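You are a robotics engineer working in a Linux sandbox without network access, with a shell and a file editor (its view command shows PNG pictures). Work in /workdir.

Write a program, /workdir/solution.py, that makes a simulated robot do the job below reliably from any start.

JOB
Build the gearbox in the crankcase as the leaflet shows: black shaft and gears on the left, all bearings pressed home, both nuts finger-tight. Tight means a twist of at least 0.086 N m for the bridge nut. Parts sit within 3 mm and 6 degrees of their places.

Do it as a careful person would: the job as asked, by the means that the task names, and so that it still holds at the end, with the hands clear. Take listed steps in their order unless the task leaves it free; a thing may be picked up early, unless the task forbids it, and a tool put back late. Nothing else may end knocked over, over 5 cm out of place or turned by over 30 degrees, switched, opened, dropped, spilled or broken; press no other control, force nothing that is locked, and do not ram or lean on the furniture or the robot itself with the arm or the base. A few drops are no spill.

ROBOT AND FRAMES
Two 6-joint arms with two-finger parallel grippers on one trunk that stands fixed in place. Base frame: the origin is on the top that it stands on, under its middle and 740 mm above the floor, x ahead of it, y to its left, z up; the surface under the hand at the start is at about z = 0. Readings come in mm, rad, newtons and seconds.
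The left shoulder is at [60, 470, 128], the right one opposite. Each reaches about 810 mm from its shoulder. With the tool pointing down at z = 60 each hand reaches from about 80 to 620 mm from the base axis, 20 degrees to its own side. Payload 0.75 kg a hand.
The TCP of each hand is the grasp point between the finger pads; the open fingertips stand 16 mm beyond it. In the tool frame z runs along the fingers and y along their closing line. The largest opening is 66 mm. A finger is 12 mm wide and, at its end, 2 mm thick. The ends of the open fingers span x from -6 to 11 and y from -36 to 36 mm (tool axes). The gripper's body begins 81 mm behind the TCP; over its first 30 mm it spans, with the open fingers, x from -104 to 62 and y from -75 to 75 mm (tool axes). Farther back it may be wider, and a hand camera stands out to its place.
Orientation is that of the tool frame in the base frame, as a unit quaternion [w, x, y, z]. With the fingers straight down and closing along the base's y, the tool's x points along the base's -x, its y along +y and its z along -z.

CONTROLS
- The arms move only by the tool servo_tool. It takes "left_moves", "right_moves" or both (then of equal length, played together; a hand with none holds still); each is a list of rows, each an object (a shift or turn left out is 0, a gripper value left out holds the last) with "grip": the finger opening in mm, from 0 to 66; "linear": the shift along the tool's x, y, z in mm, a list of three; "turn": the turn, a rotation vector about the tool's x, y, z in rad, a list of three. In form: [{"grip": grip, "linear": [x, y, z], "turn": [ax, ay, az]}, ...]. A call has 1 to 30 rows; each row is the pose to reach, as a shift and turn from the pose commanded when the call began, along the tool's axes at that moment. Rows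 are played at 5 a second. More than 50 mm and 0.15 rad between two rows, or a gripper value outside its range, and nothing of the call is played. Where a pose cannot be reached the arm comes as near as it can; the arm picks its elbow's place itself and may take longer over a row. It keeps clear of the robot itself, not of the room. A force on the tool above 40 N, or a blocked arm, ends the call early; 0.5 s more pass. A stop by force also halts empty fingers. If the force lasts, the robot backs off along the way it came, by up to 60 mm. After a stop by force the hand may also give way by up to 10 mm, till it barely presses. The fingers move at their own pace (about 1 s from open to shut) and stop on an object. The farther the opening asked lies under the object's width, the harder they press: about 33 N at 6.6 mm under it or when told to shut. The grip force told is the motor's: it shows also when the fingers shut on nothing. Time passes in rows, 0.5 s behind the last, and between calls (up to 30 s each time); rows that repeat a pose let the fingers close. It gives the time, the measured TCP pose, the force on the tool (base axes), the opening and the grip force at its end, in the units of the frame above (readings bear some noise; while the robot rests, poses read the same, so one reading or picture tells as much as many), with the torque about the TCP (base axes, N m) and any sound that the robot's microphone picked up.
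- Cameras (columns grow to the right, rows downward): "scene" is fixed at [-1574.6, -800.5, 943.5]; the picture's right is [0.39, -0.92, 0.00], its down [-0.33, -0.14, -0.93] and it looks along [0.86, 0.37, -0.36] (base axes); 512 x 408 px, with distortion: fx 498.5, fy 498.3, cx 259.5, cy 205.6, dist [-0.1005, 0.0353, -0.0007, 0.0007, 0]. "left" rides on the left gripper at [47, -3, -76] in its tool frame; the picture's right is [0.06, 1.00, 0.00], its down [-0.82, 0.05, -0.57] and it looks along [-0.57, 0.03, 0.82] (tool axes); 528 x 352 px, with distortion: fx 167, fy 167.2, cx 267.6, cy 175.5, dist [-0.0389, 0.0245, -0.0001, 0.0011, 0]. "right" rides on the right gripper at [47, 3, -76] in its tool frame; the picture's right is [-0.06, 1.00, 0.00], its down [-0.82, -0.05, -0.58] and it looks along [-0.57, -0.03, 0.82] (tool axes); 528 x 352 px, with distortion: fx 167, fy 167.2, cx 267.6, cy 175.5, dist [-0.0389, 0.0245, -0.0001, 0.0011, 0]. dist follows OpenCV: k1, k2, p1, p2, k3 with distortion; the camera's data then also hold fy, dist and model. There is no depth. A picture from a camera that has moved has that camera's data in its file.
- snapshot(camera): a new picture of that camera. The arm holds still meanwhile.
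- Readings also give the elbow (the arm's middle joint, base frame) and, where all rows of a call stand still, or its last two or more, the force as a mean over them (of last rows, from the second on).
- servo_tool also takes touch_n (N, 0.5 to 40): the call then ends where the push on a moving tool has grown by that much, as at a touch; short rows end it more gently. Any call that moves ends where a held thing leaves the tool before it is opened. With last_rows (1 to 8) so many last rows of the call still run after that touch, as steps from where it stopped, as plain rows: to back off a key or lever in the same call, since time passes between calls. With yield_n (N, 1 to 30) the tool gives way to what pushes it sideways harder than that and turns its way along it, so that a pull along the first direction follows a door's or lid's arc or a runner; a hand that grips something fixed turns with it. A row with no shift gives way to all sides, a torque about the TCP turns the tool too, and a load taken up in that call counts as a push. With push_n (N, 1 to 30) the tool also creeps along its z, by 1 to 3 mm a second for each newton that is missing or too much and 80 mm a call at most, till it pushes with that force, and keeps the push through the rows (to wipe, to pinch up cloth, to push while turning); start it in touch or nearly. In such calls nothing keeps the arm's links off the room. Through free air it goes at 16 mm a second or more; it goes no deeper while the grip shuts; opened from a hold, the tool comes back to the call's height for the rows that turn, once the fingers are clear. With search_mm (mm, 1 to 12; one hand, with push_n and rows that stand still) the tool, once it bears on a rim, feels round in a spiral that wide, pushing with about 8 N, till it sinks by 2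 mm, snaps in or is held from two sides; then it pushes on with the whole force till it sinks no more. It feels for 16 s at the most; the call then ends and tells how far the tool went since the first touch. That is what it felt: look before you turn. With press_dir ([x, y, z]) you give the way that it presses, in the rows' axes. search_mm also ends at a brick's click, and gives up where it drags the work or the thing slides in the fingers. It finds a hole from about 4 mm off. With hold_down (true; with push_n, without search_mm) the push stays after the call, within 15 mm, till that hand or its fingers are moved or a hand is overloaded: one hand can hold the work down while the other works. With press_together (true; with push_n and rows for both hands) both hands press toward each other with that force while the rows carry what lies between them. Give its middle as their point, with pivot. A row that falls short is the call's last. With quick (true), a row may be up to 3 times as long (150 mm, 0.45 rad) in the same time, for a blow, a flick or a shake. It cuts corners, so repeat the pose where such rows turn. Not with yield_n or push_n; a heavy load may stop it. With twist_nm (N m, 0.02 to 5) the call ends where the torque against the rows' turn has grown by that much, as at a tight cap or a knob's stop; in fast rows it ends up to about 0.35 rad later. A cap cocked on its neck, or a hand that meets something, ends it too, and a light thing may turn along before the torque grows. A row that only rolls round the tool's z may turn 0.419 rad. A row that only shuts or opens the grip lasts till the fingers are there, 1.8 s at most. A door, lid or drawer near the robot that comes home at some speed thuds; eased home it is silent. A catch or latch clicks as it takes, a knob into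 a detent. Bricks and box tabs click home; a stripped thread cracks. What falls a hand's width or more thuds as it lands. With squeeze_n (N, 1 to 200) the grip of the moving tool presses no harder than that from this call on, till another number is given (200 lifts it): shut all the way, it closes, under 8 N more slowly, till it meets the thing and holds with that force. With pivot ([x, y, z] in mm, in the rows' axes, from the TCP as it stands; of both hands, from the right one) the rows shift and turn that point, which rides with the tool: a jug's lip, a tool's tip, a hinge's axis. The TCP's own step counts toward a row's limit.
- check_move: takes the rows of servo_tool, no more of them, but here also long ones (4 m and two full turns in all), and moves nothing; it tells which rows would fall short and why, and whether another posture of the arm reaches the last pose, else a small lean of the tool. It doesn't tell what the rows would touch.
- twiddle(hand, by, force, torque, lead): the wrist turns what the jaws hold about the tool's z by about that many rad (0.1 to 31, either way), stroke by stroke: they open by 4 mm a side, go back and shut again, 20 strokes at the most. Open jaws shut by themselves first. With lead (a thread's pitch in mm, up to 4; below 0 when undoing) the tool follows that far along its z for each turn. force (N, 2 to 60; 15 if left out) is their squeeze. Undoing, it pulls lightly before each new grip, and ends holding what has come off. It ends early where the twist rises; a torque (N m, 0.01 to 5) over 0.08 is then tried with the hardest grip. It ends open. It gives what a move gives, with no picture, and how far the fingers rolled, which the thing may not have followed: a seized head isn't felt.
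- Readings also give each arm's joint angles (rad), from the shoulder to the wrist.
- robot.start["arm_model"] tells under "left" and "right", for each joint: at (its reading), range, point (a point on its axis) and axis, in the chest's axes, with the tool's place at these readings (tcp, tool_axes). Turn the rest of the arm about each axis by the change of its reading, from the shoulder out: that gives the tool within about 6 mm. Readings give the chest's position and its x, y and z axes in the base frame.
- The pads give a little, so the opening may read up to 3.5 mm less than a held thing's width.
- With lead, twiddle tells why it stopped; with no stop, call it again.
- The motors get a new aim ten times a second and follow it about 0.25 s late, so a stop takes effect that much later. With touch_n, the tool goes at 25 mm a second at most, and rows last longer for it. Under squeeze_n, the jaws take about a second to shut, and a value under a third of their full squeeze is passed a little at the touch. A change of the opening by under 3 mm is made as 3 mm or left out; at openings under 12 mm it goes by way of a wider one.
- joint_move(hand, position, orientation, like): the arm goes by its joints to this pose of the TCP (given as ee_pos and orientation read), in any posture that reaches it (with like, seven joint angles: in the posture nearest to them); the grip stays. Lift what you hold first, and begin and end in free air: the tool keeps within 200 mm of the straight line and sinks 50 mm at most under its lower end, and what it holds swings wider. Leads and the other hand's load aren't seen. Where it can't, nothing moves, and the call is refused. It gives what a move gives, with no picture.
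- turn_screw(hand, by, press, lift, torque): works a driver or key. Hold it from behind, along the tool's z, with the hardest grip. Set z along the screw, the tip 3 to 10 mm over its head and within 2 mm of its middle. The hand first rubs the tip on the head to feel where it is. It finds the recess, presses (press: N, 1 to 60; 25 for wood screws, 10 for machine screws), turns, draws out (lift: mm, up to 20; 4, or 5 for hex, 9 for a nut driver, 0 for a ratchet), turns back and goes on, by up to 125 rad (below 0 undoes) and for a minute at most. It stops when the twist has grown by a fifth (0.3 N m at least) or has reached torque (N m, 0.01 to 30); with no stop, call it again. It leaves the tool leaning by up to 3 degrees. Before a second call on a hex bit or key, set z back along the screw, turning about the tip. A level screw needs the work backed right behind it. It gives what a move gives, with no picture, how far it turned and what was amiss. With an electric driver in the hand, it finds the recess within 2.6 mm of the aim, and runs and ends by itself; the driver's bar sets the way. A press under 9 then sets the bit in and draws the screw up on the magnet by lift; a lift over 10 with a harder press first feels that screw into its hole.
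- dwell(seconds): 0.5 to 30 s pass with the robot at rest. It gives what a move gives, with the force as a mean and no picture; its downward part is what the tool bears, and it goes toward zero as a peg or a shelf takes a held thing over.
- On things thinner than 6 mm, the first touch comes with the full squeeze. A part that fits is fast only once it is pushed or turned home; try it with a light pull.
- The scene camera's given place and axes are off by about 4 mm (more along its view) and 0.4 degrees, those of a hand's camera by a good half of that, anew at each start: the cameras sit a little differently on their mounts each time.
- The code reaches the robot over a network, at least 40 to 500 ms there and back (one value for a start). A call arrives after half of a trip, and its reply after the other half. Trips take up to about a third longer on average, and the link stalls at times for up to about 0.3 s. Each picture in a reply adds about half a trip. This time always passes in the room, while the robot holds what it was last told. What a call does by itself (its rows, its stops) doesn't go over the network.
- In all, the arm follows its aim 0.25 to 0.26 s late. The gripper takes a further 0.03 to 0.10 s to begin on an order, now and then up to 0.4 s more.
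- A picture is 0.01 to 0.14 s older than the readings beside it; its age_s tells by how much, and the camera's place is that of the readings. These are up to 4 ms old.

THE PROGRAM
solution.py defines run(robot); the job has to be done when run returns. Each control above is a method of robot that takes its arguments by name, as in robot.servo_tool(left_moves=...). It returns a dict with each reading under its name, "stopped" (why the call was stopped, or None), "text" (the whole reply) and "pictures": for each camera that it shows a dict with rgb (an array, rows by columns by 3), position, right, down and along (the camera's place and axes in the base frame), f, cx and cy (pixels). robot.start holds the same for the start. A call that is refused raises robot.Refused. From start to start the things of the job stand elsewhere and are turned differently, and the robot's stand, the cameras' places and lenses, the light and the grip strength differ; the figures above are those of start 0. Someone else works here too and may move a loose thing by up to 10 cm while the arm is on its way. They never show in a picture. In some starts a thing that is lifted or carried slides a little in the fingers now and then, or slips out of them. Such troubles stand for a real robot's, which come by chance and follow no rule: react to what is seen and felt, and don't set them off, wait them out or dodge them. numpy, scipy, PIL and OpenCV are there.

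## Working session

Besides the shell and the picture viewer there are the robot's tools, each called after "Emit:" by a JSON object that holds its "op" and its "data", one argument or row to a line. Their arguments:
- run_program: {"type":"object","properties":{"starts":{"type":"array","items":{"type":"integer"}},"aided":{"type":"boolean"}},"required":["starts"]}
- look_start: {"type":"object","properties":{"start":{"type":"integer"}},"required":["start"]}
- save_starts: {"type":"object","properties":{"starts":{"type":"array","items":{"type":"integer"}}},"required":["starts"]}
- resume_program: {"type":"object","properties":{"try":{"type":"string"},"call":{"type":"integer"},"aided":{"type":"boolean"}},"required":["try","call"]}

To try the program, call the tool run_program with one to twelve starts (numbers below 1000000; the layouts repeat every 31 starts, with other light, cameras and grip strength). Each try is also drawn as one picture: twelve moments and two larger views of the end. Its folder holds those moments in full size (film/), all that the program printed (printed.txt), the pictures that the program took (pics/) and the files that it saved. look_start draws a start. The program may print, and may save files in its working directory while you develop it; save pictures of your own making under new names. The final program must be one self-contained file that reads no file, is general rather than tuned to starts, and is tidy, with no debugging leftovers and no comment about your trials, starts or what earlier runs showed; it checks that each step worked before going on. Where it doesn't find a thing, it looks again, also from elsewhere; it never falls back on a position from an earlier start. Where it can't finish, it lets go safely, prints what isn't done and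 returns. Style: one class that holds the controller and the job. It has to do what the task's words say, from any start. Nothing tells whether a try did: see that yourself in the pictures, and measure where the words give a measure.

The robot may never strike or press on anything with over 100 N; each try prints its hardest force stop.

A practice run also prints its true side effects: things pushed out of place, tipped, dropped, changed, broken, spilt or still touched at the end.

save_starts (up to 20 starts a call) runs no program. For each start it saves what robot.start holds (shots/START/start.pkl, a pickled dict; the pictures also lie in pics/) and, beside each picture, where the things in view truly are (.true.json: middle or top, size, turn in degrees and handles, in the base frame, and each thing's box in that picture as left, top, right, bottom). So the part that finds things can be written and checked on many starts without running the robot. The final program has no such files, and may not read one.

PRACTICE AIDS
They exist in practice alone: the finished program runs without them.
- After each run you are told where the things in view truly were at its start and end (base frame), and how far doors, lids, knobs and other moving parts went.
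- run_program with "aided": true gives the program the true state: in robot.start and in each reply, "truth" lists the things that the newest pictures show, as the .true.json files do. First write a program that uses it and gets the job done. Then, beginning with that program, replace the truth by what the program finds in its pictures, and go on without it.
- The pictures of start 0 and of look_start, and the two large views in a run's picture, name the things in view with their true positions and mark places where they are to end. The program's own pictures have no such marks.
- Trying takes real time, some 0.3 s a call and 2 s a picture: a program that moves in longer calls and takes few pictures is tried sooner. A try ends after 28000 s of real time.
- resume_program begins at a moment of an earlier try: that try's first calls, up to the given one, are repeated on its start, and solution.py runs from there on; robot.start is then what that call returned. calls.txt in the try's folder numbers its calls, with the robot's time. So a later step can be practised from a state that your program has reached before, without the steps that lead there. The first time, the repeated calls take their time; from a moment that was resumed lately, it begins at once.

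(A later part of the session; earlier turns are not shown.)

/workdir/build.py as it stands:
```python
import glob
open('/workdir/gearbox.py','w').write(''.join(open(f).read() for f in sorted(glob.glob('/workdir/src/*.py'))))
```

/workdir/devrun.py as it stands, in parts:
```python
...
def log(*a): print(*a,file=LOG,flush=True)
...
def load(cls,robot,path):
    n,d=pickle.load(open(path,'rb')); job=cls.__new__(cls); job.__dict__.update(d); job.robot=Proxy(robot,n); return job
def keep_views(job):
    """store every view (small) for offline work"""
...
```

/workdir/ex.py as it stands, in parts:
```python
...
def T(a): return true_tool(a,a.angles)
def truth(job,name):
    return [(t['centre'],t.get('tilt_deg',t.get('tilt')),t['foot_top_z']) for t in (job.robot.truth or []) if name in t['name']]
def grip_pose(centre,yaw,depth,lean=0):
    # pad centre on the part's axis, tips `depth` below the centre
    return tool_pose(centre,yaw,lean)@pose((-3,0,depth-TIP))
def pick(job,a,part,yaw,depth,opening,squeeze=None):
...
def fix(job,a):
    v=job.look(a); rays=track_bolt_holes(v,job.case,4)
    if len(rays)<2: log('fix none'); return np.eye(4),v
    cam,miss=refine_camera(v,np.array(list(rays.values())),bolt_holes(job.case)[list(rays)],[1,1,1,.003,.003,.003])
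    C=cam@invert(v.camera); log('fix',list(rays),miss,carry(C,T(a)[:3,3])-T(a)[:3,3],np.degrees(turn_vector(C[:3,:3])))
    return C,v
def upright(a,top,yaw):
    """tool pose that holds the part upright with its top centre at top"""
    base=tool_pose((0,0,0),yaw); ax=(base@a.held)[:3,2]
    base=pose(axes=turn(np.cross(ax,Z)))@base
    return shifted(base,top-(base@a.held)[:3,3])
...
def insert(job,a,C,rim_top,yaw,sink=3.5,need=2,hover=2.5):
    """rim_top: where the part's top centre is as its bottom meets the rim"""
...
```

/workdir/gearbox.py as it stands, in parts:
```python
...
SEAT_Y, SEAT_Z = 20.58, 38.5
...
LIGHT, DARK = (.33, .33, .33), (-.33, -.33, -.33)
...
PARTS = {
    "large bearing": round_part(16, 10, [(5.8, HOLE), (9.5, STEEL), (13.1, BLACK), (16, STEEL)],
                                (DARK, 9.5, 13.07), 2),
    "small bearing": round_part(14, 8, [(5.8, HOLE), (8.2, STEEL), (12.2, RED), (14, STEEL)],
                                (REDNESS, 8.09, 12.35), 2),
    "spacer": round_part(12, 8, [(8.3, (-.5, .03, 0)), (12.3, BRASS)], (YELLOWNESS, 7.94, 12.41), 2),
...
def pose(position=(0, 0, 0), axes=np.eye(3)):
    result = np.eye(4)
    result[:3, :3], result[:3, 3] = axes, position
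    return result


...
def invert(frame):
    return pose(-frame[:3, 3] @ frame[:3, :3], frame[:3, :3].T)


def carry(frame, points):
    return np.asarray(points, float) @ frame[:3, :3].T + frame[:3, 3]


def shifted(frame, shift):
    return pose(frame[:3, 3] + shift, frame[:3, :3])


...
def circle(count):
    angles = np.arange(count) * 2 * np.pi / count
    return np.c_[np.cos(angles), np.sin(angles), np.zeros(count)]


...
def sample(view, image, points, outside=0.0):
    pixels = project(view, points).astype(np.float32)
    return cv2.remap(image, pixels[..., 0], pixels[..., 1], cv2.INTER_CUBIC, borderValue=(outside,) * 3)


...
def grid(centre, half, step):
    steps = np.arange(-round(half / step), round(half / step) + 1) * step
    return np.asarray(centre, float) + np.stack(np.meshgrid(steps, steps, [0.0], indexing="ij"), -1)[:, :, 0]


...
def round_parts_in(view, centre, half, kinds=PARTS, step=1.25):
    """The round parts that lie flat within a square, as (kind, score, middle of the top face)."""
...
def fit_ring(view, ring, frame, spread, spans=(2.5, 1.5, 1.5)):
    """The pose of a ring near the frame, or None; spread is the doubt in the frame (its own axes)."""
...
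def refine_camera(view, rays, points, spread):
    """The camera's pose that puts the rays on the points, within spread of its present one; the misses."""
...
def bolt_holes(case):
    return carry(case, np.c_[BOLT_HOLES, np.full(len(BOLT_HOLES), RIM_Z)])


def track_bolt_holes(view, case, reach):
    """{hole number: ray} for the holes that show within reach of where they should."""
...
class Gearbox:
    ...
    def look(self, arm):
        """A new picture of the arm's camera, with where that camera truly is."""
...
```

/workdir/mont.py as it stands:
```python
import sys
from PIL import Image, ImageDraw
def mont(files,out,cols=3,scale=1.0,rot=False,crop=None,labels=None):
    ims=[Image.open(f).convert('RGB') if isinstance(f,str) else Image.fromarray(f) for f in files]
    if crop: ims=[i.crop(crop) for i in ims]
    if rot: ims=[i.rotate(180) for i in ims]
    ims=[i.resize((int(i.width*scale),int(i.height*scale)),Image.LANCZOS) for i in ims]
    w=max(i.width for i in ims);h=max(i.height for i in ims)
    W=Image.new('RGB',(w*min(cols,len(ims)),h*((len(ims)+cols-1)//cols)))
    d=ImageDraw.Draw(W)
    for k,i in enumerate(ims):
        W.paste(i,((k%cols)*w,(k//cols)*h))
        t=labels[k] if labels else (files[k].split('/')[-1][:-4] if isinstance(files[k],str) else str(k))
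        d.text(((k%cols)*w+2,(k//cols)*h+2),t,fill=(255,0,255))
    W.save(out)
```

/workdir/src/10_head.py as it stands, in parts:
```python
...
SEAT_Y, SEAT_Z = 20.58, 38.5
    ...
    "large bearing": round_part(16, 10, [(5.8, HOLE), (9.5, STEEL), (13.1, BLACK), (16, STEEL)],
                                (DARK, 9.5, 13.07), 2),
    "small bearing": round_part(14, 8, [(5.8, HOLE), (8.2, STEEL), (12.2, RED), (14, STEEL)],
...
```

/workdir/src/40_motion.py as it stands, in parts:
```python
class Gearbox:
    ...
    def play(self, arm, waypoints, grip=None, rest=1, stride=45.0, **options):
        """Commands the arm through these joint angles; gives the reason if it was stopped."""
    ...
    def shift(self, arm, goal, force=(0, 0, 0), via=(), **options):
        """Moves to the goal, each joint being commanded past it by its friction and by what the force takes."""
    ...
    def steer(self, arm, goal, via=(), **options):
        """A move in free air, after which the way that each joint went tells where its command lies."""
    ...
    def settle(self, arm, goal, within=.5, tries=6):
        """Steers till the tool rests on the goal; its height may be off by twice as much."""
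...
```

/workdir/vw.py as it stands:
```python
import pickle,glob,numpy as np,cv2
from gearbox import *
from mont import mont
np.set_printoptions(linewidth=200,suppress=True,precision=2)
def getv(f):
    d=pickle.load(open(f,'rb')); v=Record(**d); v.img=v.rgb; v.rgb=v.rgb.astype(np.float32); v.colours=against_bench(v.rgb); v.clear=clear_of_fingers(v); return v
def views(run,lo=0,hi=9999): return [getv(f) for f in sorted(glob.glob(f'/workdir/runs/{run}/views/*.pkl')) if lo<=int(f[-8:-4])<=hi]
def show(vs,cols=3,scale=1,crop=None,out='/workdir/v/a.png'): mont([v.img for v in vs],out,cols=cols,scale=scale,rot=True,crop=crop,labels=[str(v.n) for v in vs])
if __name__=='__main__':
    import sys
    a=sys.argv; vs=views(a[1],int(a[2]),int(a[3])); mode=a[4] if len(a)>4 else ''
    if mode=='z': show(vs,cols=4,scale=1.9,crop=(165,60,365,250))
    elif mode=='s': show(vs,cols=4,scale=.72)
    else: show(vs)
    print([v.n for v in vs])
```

Emit:
{"op": "resume_program", "data": {
  "try": "008_start10",
  "call": 68
}}

```text
start 10: the program crashed; ended at 511 s after 147 calls; force stops 0; side effects: gb lower is still touched; picture: runs/017_start10/film.png
truly, at the start (base frame, mm): main shaft middle [354.0, 311.0, 42.0], turned 119.0 degrees; output shaft middle [412.0, 221.0, 56.0], turned -92.0 degrees; white ringed silver gear middle [219.0, -167.0, 6.0], turned -88.0 degrees; red ringed black gear middle [204.0, 312.0, 6.0], turned 91.0 degrees; red ringed silver gear middle [401.0, -78.0, 6.0], turned -102.0 degrees; yellow ringed black gear middle [131.0, 308.0, 6.0], turned 60.0 degrees; yellow ringed silver gear middle [86.0, -167.0, 6.0], turned -108.0 degrees; blue ringed black gear middle [135.0, 206.0, 6.0], turned -47.0 degrees;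 blue ringed silver gear middle [147.0, -255.0, 6.0], turned -17.0 degrees; brass spacer middle [420.0, 367.0, 4.0], turned 89.0 degrees; brass spacer middle [208.0, 503.0, 4.0], turned 165.0 degrees; bearing bridge middle [541.0, -202.0, 5.0], turned 165.0 degrees; front sprocket middle [368.0, -415.0, 6.0], turned -142.0 degrees; large bearing middle [345.0, 212.0, 5.0], turned -71.0 degrees; large bearing middle [256.0, 221.0, 5.0], turned 83.0 degrees; small bearing middle [292.0, 371.0, 4.0], turned -73.0 degrees
truly, at the end (base frame, mm): white ringed silver gear middle [219.0, -167.0, 6.0], turned -88.0 degrees; red ringed black gear middle [204.0, 312.0, 6.0], turned 91.0 degrees; red ringed silver gear middle [401.0, -78.0, 6.0], turned -102.0 degrees; yellow ringed black gear middle [131.0, 308.0, 6.0], turned 60.0 degrees; yellow ringed silver gear middle [86.0, -167.0, 6.0], turned -108.0 degrees; blue ringed black gear middle [135.0, 206.0, 6.0], turned -47.0 degrees; blue ringed silver gear middle [147.0, -255.0, 6.0], turned -17.0 degrees; brass spacer middle [208.0, 503.0, 4.0], turned 165.0 degrees; bearing bridge middle [541.0, -202.0, 5.0], turned 165.0 degrees; front sprocket middle [368.0, -415.0, 6.0], turned -142.0 degrees; large bearing middle [281.0, 34.0, 46.0], turned -146.0 degrees; large bearing middle [256.0, 221.0, 5.0], turned 83.0 degrees; bridge nut middle [337.0, -208.0, 5.0], turned -117.0 degrees; bridge nut middle [276.0, -368.0, 5.0], turned 48.0 degrees; shaft board middle [414.0, 256.0, 8.0], turned -92.0 degrees; leaflet middle [582.0, 96.0, 133.0], turned -88.0 degrees
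Traceback (most recent call last):
  File "solution.py", line 19, in run
    goal=invert(C)@upright(L,seat+(dx,dy,12),yaw); lead=approach(job,L,goal); w0=where()
                                                        ~~~~~~~~^^^^^^^^^^^^
  File "/workdir/ex.py", line 57, in approach
    q=joint_angles(a,goal); up=joint_angles(a,shifted(goal,rise*Z))-q
                               ~~~~~~~~~~~~~~~~~~~~~~~~~~~~~~~~~~~~^~
TypeError: unsupported operand type(s) for -: 'NoneType' and 'NoneType'
```

```bash
cd /workdir; grep -v STOPPED runs/017_start10/log.txt | cut -c1-260
```

```text
(276, 29, 170)
   approach [-1.8 -0.1  9.6] [ 0.8 -0.6  1.6] [ 0.8 -0.7  0.4] [ 0.4 -0.8 -1.5] [ 0.1 -0.5 -1.7] [ 1.  -0.3  0.7] [ 0.2 -1.  -1. ] [ 0.3 -1.   0.6]
   approach [ 1.4 -0.5  1.2] [ 0.2  0.3 -1. ] [-1.2 -0.3  0.1] [-0.6 -0.8 -0.4] [-1.   0.2 -2.8] [-0.2  0.8  0.7] [ 1.4 -0.1  1.2] [-0.4 -0.6  0.3]
(276, 170, 160)
   approach [ 2.2 -0.2 -0.7] [ 1.2  0.1 -0.7] [ 0.9  0.2 -0.8] [ 1.5  0.9 -0.9] [ 0.8  0.4 -0.3] [ 0.4 -0.1  0.3] [ 0.4 -0.6 -0.4] [ 1.3 -0.7 -0.3]
   approach [ 0.5  0.9 -0.6] [ 0.5 -0.3  0. ] [ 0.2 -0.4  0.6] [ 0.6 -0.1  0.4] [-0.5 -0.9 -0. ] [ 0.5  0.7 -1.6] [0.2 0.9 0.3] [-0.1  0.5  0.2]
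(300, -300, 60)
   approach [0.5 0.4 1.6] [-0.   0.9 -0.1] [-0.8  0.1 -0. ] [-0.5  0.3 -0.5] [ 0.  -0.5 -0.5] [ 0.9  0.2 -0. ] [ 1.6 -0.7  0.5] [ 0.3 -0.7  0.3]
   approach [-0.3  0.   0.6] [ 0.7  0.4 -0.6] [-0.2 -0.8 -0.9] [-0.4  0.1 -0.3] [-0.  -0.2  0.5] [-0.   0.9  0.2] [-0.4  0.2  0.8] [ 0.9 -0.2  0.2]
located large bearing [341.9 217.3  10. ] [ 0.1 -0.2  0. ]
at grip True [ 0.3 -0.2 -0.2]
closed 30.8 32.7 [ 0.3 -0.1 -0.3]
lifted 30.8 [ 0.  -1.1 -4.6]
held [ 2.7 -0.1 11.8] [ 2.6 -0.3 10.3] [-0. -0.  0.]
fix [1, 3, 4, 5] [0.1 0.2 0.2 0. ] [-0.1 -0.1 -0.1] [-0.   0.1 -0. ]
142 STATE  t=330
   approach [ 0.7  1.4 -1.7] [-0.9  0.7 -0.1] [-0.1 -1.9 -1. ] [1.3 0.  0.5] [-0.9  0.3  0.9]
plain (0, 0) [ 0.9 -0.3  1.1] -> [-0.2 -0.6 -1.5] [-1.7  3.7 13. ] slip [ 0.6 -0.  -0.5] [ 0.6 -4.6  0. ] 
   approach [-0.3  0.4 -2.9] [-1.2 -0.2 -1.6] [ 0.9 -0.6  0.5] [-0.6  0.4 -0.1] [-0.5 -0.2  0.2]
plain (0, 0.7) [0.5 0.9 1.8] -> [-0.5  0.1 -2.8] [-0.4  0.5  9.4] slip [-0.1 -0.   0.1] [ 0.5  1.4 -0. ] 
   approach [ 1.2 -0.2 -0.4] [-0.4  0.2 -1.7] [-0.  -0.1  0.8]
plain (0, -0.7) [ 0.  -0.6  1.2] -> [-0.2 -0.7 -1.3] [-1.4  3.8 11.6] slip [ 0.5 -0.  -0.3] [-0.1 -3.7  0. ] 
   approach [ 0.2 -0.2 -4.7] [1.3 0.5 0.7] [-1.1 -0.7 -0.6] [1.  0.7 1.6] [-1.  -0.4 -2. ]
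plain (0.7, 0) [1.8 0.4 4. ] -> [1.4 0.2 0.4] [-0.1 -1.2 12.7] slip [ 0.  -0.1 -0.2] [ 0.6 -0.1 -0. ] 
   approach [-0.3  0.6 -2.7] [-0.   1.2 -0.1] [ 0.1 -0.3 -0.7]
yield (0, 0) [-0.1  0.3  2.7] -> [-0.6  0.  -1.8] [-0.1  0.   7.7] slip [-0.  0.  0.] [ 0.2 -0.3  0. ] 
   approach [ 0.5  0.9 -4.2] [ 1.6 -0.6  1.4] [-1.9  0.3 -0.3] [-0.4 -0.7 -0.8] [-0.5  0.4 -0.2]
yield (0, 0.7) [0.5 0.3 2.2] -> [-0.5  0.3 -1.7] [-0.1 -0.4  4.5] slip [ 0.4 -0.  -0.2] [-0.2 -2.7  0. ] 
   approach [ 0.5  0.5 -5.8] [-0.3 -0.1  1.7] [-0.6  0.5 -1.2] [-0.7 -0.  -0.8] [ 0.1 -1.6  1.4]
yield (0, -0.7) [-0.1  0.9  0.6] -> [-0.7  0.5 -1.5] [ 1.5 -3.2 11. ] slip [ 0.  0. -0.] [ 0.  -0.3  0. ] 
   approach [ 0.5  0.2 -0.4] [-0.1  0.2 -1.1]
yield (0.7, 0) [ 0.8 -0.2  3.1] -> [-0.7  0.3 -1.4] [-1.3  0.7  8.5] slip [ 0.1  0.  -0. ] [-0.2 -1.1  0. ] 
   approach [-0.4  0.8 -1.8] [-0.2 -0.8  0.3] [0.3 0.6 1. ] [ 0.1 -0.9  0.4] [-0.1 -0.  -1.1]
search (0, 0) [0.1 0.  3.1] -> [-0.6  0.4 -1.5] [ 2.6 -3.7 14.4] slip [1.1 0.  0.2] [-0.2 -7.2  0. ] the left tool went since the first touch: [0.0, 0.2, -1.0]
   approach [ 0.9 -0.6  1.7] [ 1.  -0.8  0.1] [ 0.   1.2 -0.7] [-1.3  0.3 -1.4] [ 0.9 -0.9  1.3]
search (0, 0.7) [-0.9  1.6  0.7] -> [-0.8  1.5 -0.8] [-1.   2.5  3. ] slip [-0.   0.   0.2] [ 0. -2.  0.] the left tool went since the first touch: [-0.2, 0.3, -0.1]
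```

```bash
cd /workdir; cat >> vw.py <<'EOF'
def fixed(v,spread=(1,1,1,.003,.003,.003)):
    rays=track_bolt_holes(v,v.case,4)
    if len(rays)>=2: v.camera,miss=refine_camera(v,np.array(list(rays.values())),bolt_holes(v.case)[list(rays)],list(spread))
    return len(rays)
EOF
cat > t1.py <<'EOF'
from vw import *
for v in views('014_start10',142,151):
    n=fixed(v); r=fit_ring(v,PARTS['large bearing'].ring,v.case@pose((0,SEAT_Y,40)),[2,2,2,.05,.05]); print(v.n,n,(invert(v.case)@r)[:3,3],np.degrees(r[:2,2]))
# seat edges
for v in views('014_start10',83,96)+views('017_start10',0,150)+views('008_start10',0,30):
    n=fixed(v)
    if n<3: continue
    out=[]
    for side in (1,-1):
      for z in (38.5,):
        f=v.case@pose((0,side*SEAT_Y,z)); best=None
        r=fit_ring(v,(LIGHT,16.7,20.2),f,[2,2,.05,.001,.001],spans=(1.5,1.2))
        out.append(None if r is None else (invert(v.case)@r)[:3,3])
    print(v.n,n,carry(invert(v.case),v.camera[:3,3]),out)
vs=views('014_start10',94,94)+views('014_start10',151,151)+views('017_start10',140,142)
for v in vs: fixed(v)
ims=[sample(v,v.rgb,carry(v.case,grid((0,20.58,38.5),24,.1)[::-1,::-1])).clip(0,255).astype(np.uint8) for v in vs]
for im in ims:
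    for r in (16,20.2): cv2.circle(im,(240,240),int(r*10),(255,0,0),1)
mont(ims,'v/a.png',cols=3)
EOF
python3 t1.py
```

```text
142 2 [ 0.11 20.4  42.14] [ 0.38 -0.18]
151 1 [ 0.12 20.82 41.24] [ 0.57 -0.25]
83 4 [ -8.77  25.03 155.1 ] [array([-0.26, 20.6 , 38.48]), array([ -0.08, -20.62,  38.5 ])]
90 3 [-12.14  23.62 141.03] [array([-0.25, 20.66, 38.47]), None]
92 3 [-11.33  21.05 137.14] [array([-0.28, 20.62, 38.47]), array([ -0.01, -20.47,  38.5 ])]
142 4 [-11.57  25.28 146.09] [array([-0.32, 20.56, 38.47]), None]
150 3 [-12.76  24.57 144.29] [array([-0.37, 20.6 , 38.48]), array([ -0.16, -20.55,  38.49])]Traceback (most recent call last):
  File "/workdir/t1.py", line 6, in <module>
    n=fixed(v)
  File "/workdir/vw.py", line 17, in fixed
    rays=track_bolt_holes(v,v.case,4)
  File "/workdir/gearbox.py", line 455, in track_bolt_holes
    for number, hole in enumerate(bolt_holes(case)):
                                  ~~~~~~~~~~^^^^^^
  File "/workdir/gearbox.py", line 449, in bolt_holes
    return carry(case, np.c_[BOLT_HOLES, np.full(len(BOLT_HOLES), RIM_Z)])
  File "/workdir/gearbox.py", line 108, in carry
    return np.asarray(points, float) @ frame[:3, :3].T + frame[:3, 3]
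                                       ~~~~~^^^^^^^^
TypeError: 'NoneType' object is not subscriptable
```

View /workdir/v/a.png

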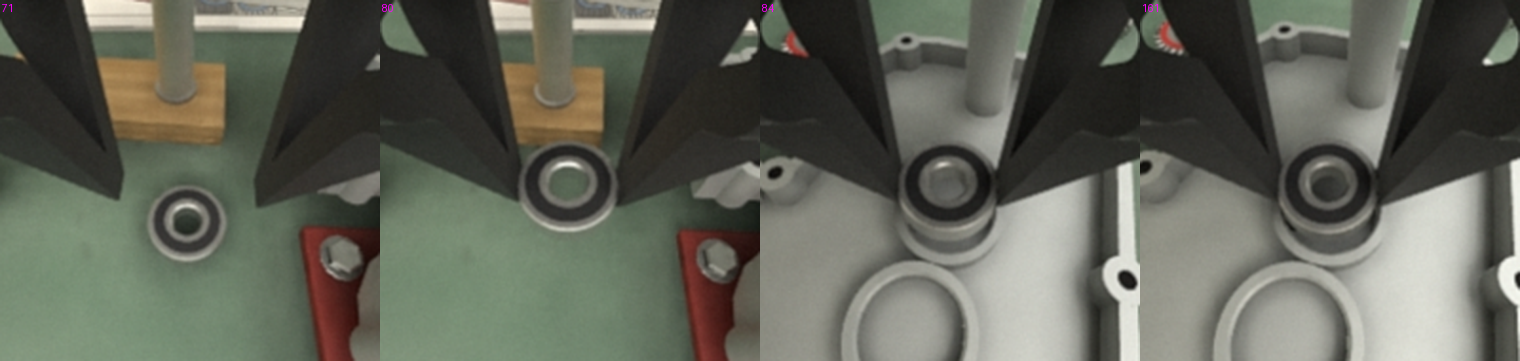

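```bash
cd /workdir
sed -i 's/(DARK, 9.5, 13.07)/(DARK, 9.6, 13.23)/' src/10_head.py; python3 build.py
cat > solution.py <<'EOF'
import sys; sys.path.insert(0,'/workdir')
from ex import *
np.set_printoptions(precision=1)
def run(robot):
    job=load(Gearbox,robot,'/workdir/runs/008_start10/state_0068.pkl'); keep_views(job)
    L,R=job.arms
    part=[p for p in job.parts if p.name=='large bearing'][1]; home=part.top.copy(); ring=PARTS[part.name].ring
    seat=carry(job.case,(-.2,SEAT_Y,SEAT_Z)); yaw=-np.pi/2+.45
    for dx,dy in ((0,0),(0,.8),(0,-.8),(.8,0),(0,1.4),(0,-1.4),(-1.4,0),(1,-1)):
        pick(job,L,part,yaw,5,44)
        job.steer(L,upright(L,seat+Z*115,yaw)); job.steer(L,upright(L,seat+Z*20,yaw),rest=2)
        C,v=fix(job,L)
        where=lambda:(C@T(L)@L.held)[:3,3]-seat-10*Z
        goal=invert(C)@upright(L,seat+(dx,dy,12),yaw); job.settle(L,goal,within=.4); w0=where()
        job.shift(L,shifted(goal,-6.5*Z),stride=2,rest=1); w1=where(); F=L.force
        job.play(L,[],grip=37,rest=2); L.held=None
        job.steer(L,shifted(goal,4*Z)); v=job.look(L); v.camera=C@v.camera
        r=fit_ring(v,ring,pose(seat+4*Z),[2,2,4,.15,.15],spans=(3.5,2.5,1.5,1.5))
        log('>>>',(dx,dy),w0,'->',w1,F,'after',r[:3,3]-seat,np.degrees(r[:2,2]),truth(job,'large'))
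        top=carry(invert(C),r[:3,3]); g=grip_pose(top,yaw,min(5,r[2,3]-SEAT_Z-1.3)); job.settle(L,g,within=.6); job.play(L,[],grip=0,rest=3)
        L.held=invert(T(L))@pose(top); job.steer(L,shifted(T(L),15*Z),stride=4); job.steer(L,shifted(T(L),100*Z))
        job.steer(L,upright(L,home+150*Z,yaw)); job.steer(L,upright(L,home+10*Z,yaw)); job.steer(L,upright(L,home,yaw)); job.play(L,[],grip=44,rest=2); L.held=None
        job.steer(L,shifted(T(L),40*Z),rest=2); v=job.look(L); f=round_parts_in(v,home*(1,1,0),20,['large bearing']); part.top=f[0][2]
EOF
```

```text
(no output)
```

Emit:
{"op": "resume_program", "data": {
  "try": "008_start10",
  "call": 68,
  "aided": true
}}

```text
start 10: the program crashed; ended at 308 s after 91 calls; force stops 0; side effects: none; picture: runs/018_start10/film.png
truly, at the start (base frame, mm): main shaft middle [354.0, 311.0, 42.0], turned 119.0 degrees; output shaft middle [412.0, 221.0, 56.0], turned -92.0 degrees; white ringed silver gear middle [219.0, -167.0, 6.0], turned -88.0 degrees; red ringed black gear middle [204.0, 312.0, 6.0], turned 91.0 degrees; red ringed silver gear middle [401.0, -78.0, 6.0], turned -102.0 degrees; yellow ringed black gear middle [131.0, 308.0, 6.0], turned 60.0 degrees; yellow ringed silver gear middle [86.0, -167.0, 6.0], turned -108.0 degrees; blue ringed black gear middle [135.0, 206.0, 6.0], turned -47.0 degrees; blue ringed silver gear middle [147.0, -255.0, 6.0], turned -17.0 degrees; brass spacer middle [420.0, 367.0, 4.0], turned 89.0 degrees; brass spacer middle [208.0, 503.0, 4.0], turned 165.0 degrees; bearing bridge middle [541.0, -202.0, 5.0], turned 165.0 degrees; front sprocket middle [368.0, -415.0, 6.0], turned -142.0 degrees; large bearing middle [345.0, 212.0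, 5.0], turned -71.0 degrees; large bearing middle [256.0, 221.0, 5.0], turned 83.0 degrees; small bearing middle [292.0, 371.0, 4.0], turned -73.0 degrees
truly, at the end (base frame, mm): main shaft middle [354.0, 311.0, 42.0], turned 119.0 degrees; output shaft middle [412.0, 221.0, 56.0], turned -92.0 degrees; white ringed silver gear middle [219.0, -167.0, 6.0], turned -88.0 degrees; red ringed black gear middle [204.0, 312.0, 6.0], turned 91.0 degrees; red ringed silver gear middle [401.0, -78.0, 6.0], turned -102.0 degrees; yellow ringed black gear middle [131.0, 308.0, 6.0], turned 60.0 degrees; yellow ringed silver gear middle [86.0, -167.0, 6.0], turned -108.0 degrees; blue ringed black gear middle [135.0, 206.0, 6.0], turned -47.0 degrees; blue ringed silver gear middle [147.0, -255.0, 6.0], turned -17.0 degrees; brass spacer middle [420.0, 367.0, 4.0], turned 89.0 degrees; brass spacer middle [208.0, 503.0, 4.0], turned 165.0 degrees; bearing bridge middle [541.0, -202.0, 5.0], turned 165.0 degrees; front sprocket middle [368.0, -415.0, 6.0], turned -142.0 degrees; large bearing middle [345.0, 212.0, 5.0], turned -71.0 degrees; large bearing middle [254.0, 224.0, 5.0], turned 78.0 degrees; small bearing middle [292.0, 371.0, 4.0], turned -73.0 degrees
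Traceback (most recent call last):
  File "solution.py", line 10, in run
    pick(job,L,part,yaw,5,44)
    ~~~~^^^^^^^^^^^^^^^^^^^^^
  File "/workdir/ex.py", line 23, in pick
    r=fit_ring(v,k.ring,T(a)@held,[2,2,2,.05,.05]); h2=invert(T(a))@r; log('held',held[:3,3],h2[:3,3],np.degrees(turn_vector(held[:3,:3].T@h2[:3,:3]))); held=h2
                                                       ~~~~~~~~~~~~^~
ValueError: matmul: Input operand 1 does not have enough dimensions (has 0, gufunc core with signature (n?,k),(k,m?)->(n?,m?) requires 1)
```

```bash
cd /workdir; grep '>>>\|^held\|STOP\|fix' runs/018_start10/log.txt | cut -c1-260
```

```text
held [ 3.5 -0.5 11.9] [ 4.1 -0.3 11.4] [ 0.1  0.1 -0. ]
fix [1, 3, 6, 7] [0.2 0.2 0.1 0.1] [-0.   0.1 -0.1] [-0. -0.  0.]
>>> (0, 0) [-1.5 -1.1  2. ] -> [ 0.1 -0.4 -5. ] [-0.1 -0.7  8. ] after [ 0.8 -0.2  2.6] [0.3 0.1] [([345.0, 212.0, 5.0], 0, [0.0, 10.0]), ([276.0, 71.0, 36.0], 0, [31.0, 41.0])]
held [ 4.   0.1 11.8] [ 4.6 -0.3 11.5] [-0.3 -0.1 -0. ]
fix [1, 3, 6, 7] [0.2 0.2 0.1 0. ] [ 0.1  0.  -0.2] [-0.  0. -0.]
>>> (0, 0.8) [-0.4  0.8  0.9] -> [ 0.2 -0.3 -3. ] [-0.5 -0.6  2.7] after [ 0.8 -0.2  2.5] [ 0.2 -0. ] [([345.0, 212.0, 5.0], 0, [0.0, 10.0]), ([276.0, 71.0, 36.0], 0, [31.0, 41.0])]
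158 STOPPED servo_tool stopped in row 6 (left hand): the held thing left the tool; the commanded pose is now the measured one
```

```bash
cd /workdir; ls; wc -l src/*.py; cat src/10_head.py src/20_geometry.py
```

```text
__pycache__
an1.py
an10.py
an2.py
an3.py
an4.py
an5.py
an6.py
an7.py
an8.py
an9.py
ba0.py
ba1.py
ba2.py
ba3.py
build.py
dev0.py
devrun.py
ex.py
gearbox.py
geo.py
lst.py
mont.py
pics
rd.py
runs
shots
solution.py
src
start0
t1.py
t_case.py
t_det.py
v
vw.py
   79 src/10_head.py
  137 src/20_geometry.py
  268 src/30_vision.py
   93 src/40_motion.py
  125 src/50_survey.py
  702 total
"""Builds the gearbox of the leaflet with two soft arms and their hand cameras.

The arms first calibrate themselves on the crankcase's bolt holes and on the parts that lie on the
bench. Each part is then found, picked up, measured in the fingers, brought to its place and checked.
Lengths are in mm; a pose is a 4 x 4 matrix in the base frame.
"""
from types import SimpleNamespace as Record

import cv2
import numpy as np
from scipy import ndimage
from scipy.spatial.transform import Rotation

X, Y, Z = np.eye(3)
DOWN = np.diag([-1.0, 1.0, -1.0])

# The robot.
JOINTS = [0, 1, 3, 4, 5, 6]
DEAD_BAND = np.array([3.0, 10.0, 5.5, 1.3, 2.0, 2.0]) / 1000
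STILL = np.array([.5, .7, .7, 1.3, 1.3, 3.0]) / 1000
STIFFNESS = np.array([43, 265, 227, 78, 37, 10.4]) * 1000
CALIBRATION_SPREAD = np.array([6, 6, 4, .008, .008] + [.05] * 6 + [2.5] * 3 + [.005] * 3)
CONTACT, WEIGHT = 9.0, 2.0
WRIST, REACH = 200.0, 575.0
TIP = 16.0
OPEN = 66.0
FINGER = np.array([(x, y, z) for z, xs, ys in ((16, (-3, 9), (0, 2.5)), (0, (-9, 13), (1.5, 8)),
                                               (-47, (-27, 27), (7, 26)), (-75, (-21, 21), (7, 26)))
                   for x in xs for y in ys], float)

# The crankcase in its own frame: the origin is on the bench, midway between the two seats.
BOLT_HOLES = np.array([[-57.44, 82.94], [-59.05, -10.28], [-45.32, -98.83], [45.74, -98.47], [64.94, -12.23],
                       [148.95, -2.72], [134.92, 80.09], [81.12, 96.39], [26.31, 103.8]])
CASE_AHEAD = 300.0
RIM_Z = 45.4
SEAT_Y, SEAT_Z = 20.58, 38.5
STUD_Y, STUD_Z, PILLAR_Z = 82.3, 124.0, 101.0

# Colours against the bench: log brightness, log red over green, log blue over green.
HOLE, SHADE = (-.7, .03, .03), (-.1, 0, 0)
STEEL, WHITE, BLACK = (.3, .12, .13), (.6, .12, .13), (-.7, .1, .1)
RED, YELLOW, BLUE, BRASS = (-.1, .8, .1), (.25, .3, -.62), (0, -.22, .52), (-.1, .25, -.48)
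GOLD, GOLD_TEETH = (.05, .3, -.45), (-.1, .13, -.2)
STEEL_TEETH, BLACK_TEETH = (-.12, .07, .06), (-.55, .05, .05)
COLOUR_WEIGHT = np.float32([1, 2, 2])
REDNESS, YELLOWNESS, BLUENESS = (1, -1, 0), (.5, .5, -1), (-1, 0, 1)
LIGHT, DARK = (.33, .33, .33), (-.33, -.33, -.33)


def round_part(radius, height, bands, ring=None, count=1):
    """bands: the top face's colours out to each radius; ring: colour axis and radii of its clearest band."""
    return Record(radius=radius, height=height, bands=bands, ring=ring, count=count)


def gear(radius, body, paint, axis, inner, outer):
    teeth = BLACK_TEETH if body == BLACK else STEEL_TEETH
    return round_part(radius, 12, [(8.6, HOLE), (inner, body), (outer, paint), (radius, teeth)],
                      (axis, inner, outer))


PARTS = {
    "large bearing": round_part(16, 10, [(5.8, HOLE), (9.5, STEEL), (13.1, BLACK), (16, STEEL)],
                                (DARK, 9.6, 13.23), 2),
    "small bearing": round_part(14, 8, [(5.8, HOLE), (8.2, STEEL), (12.2, RED), (14, STEEL)],
                                (REDNESS, 8.09, 12.35), 2),
    "spacer": round_part(12, 8, [(8.3, (-.5, .03, 0)), (12.3, BRASS)], (YELLOWNESS, 7.94, 12.41), 2),
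    "white gear": round_part(30.5, 12, [(8.6, HOLE), (21.6, STEEL), (26.2, WHITE), (30.5, STEEL_TEETH)],
                             (LIGHT, 8.6, 26.18)),
    "red silver gear": gear(27, STEEL, RED, REDNESS, 18.11, 22.68),
    "red black gear": gear(17.3, BLACK, RED, REDNESS, 10.25, 13.43),
    "yellow silver gear": gear(24.5, STEEL, YELLOW, YELLOWNESS, 15.56, 19.78),
    "yellow black gear": gear(20, BLACK, YELLOW, YELLOWNESS, 10.89, 15.75),
    "blue silver gear": gear(21.7, STEEL, BLUE, BLUENESS, 13.08, 17.04),
    "blue black gear": gear(22.5, BLACK, BLUE, BLUENESS, 13.32, 18.45),
    "sprocket": round_part(29.5, 8, [(4.5, HOLE), (23, GOLD), (29.5, GOLD_TEETH)]),
    "nut": round_part(8.5, 5, [(8.5, (-.9, .1, .13))], count=2),
}


def unit(vector):
    return vector / np.linalg.norm(vector, axis=-1, keepdims=True)


def turn(vector):
    return cv2.Rodrigues(np.asarray(vector, float))[0]


def turn_vector(matrix):
    return Rotation.from_matrix(matrix).as_rotvec()


def pose(position=(0, 0, 0), axes=np.eye(3)):
    result = np.eye(4)
    result[:3, :3], result[:3, 3] = axes, position
    return result


def square(axes):
    u, _, vt = np.linalg.svd(np.array(axes, float).T)
    return u @ vt


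def invert(frame):
    return pose(-frame[:3, 3] @ frame[:3, :3], frame[:3, :3].T)


def carry(frame, points):
    return np.asarray(points, float) @ frame[:3, :3].T + frame[:3, 3]


def shifted(frame, shift):
    return pose(frame[:3, 3] + shift, frame[:3, :3])


def nudged(frame, twist):
    """The frame, shifted by twist[:3] and turned about its own origin by twist[3:] (base axes)."""
    return pose(frame[:3, 3] + twist[:3], turn(twist[3:]) @ frame[:3, :3])


def difference(goal, frame):
    return np.r_[goal[:3, 3] - frame[:3, 3], turn_vector(goal[:3, :3] @ frame[:3, :3].T)]


def tool_pose(position, yaw, lean=0.0):
    """Fingers down, the camera looking along yaw; a positive lean points the fingers that way, too."""
    return pose(position, turn(Z * yaw) @ turn(-Y * lean) @ DOWN)


def wrap(angle, period=2 * np.pi):
    return (angle + period / 2) % period - period / 2


def circle(count):
    angles = np.arange(count) * 2 * np.pi / count
    return np.c_[np.cos(angles), np.sin(angles), np.zeros(count)]


def chain(arm, angles):
    """The tool's pose at these joint angles, and each joint's axis and a point on it."""
    rotation, shift, axes, points = np.eye(3), np.zeros(3), [], []
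    for axis, point, angle in zip(arm.axes, arm.points, angles - arm.zero):
        axes.append(rotation @ axis)
        points.append(rotation @ point + shift)
        rotation = rotation @ turn(axis * angle)
        shift = points[-1] - rotation @ point
    return pose(shift, rotation) @ arm.tool, np.array(axes), np.array(points)


def twists(axes, points, at):
    return np.c_[np.cross(axes, at - points), axes].T


def solve_chain(arm, goal, angles):
    """The joint angles near the given ones that reach the goal, or None."""
    angles = np.array(angles, float)
    for _ in range(25):
        tool, axes, points = chain(arm, angles)
        error = difference(goal, tool)
        if np.abs(error[:3]).max() < .005 and np.abs(error[3:]).max() < 2e-5:
            return angles
        step = np.linalg.lstsq(twists(axes, points, tool[:3, 3]), error, rcond=None)[0]
        angles += step / max(1, np.abs(step).max() / .5)
    return None


def mounting(arm):
    """Where the arm's foot truly stands, against where it is said to."""
    tilt = turn(np.r_[arm.calibration[3:5], 0])
    return pose(arm.calibration[:3] + arm.shoulder - tilt @ arm.shoulder, tilt)


def true_tool(arm, angles):
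    return mounting(arm) @ chain(arm, angles + arm.calibration[5:11])[0]


def true_mount(arm):
    return arm.mount @ pose(arm.calibration[11:14], turn(arm.calibration[14:]))


def true_camera(arm, angles):
    """The hand camera's pose, and how it moves with each figure of the calibration."""
    foot = mounting(arm)
    tool, axes, points = chain(arm, angles + arm.calibration[5:11])
    camera = foot @ tool @ true_mount(arm)
    slopes = np.zeros((6, len(arm.calibration)))
    slopes[:3, :3] = np.eye(3)
    slopes[:, 3:5] = twists(np.eye(3)[:2], carry(foot, arm.shoulder), camera[:3, 3])
    slopes[:, 5:11] = twists(axes @ foot[:3, :3].T, carry(foot, points), camera[:3, 3])
    slopes[:3, 11:14] = slopes[3:, 14:] = camera[:3, :3]
    return camera, slopes


def joint_angles(arm, goal):
    """The readings at which the tool truly has this pose, or None where it is out of the arm's easy reach."""
    goal = invert(mounting(arm)) @ goal
    wrist = carry(goal, -WRIST * Z) - arm.shoulder
    if np.linalg.norm(wrist) > REACH:
        return None
    seed = np.array([np.arctan2(wrist[1], wrist[0]) * arm.axes[0, 2], .2, 1.3, 0, 1.6, 0])
    tool, axes, _ = chain(arm, seed)
    seed[5] = np.arctan2(np.cross(tool[:3, 1], goal[:3, 1]) @ axes[5], tool[:3, 1] @ goal[:3, 1])
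    angles = solve_chain(arm, goal, seed)
    if angles is None:
        return None
    angles -= arm.calibration[5:11]
    return angles if ((angles > arm.limits[:, 0] + .14) & (angles < arm.limits[:, 1] - .14)).all() else None


def rows_between(arm, start, goal, stride):
    """How many rows a move between two sets of joint angles needs."""
    tools = [chain(arm, angles)[0] for angles in np.linspace(start, goal, 5)]
    steps = np.array([difference(after, before) for before, after in zip(tools, tools[1:])]) * 4
    return 1 + int(max(np.linalg.norm(steps[:, :3], axis=1).max() / stride,
                       np.linalg.norm(steps[:, 3:], axis=1).max() / .135))
```

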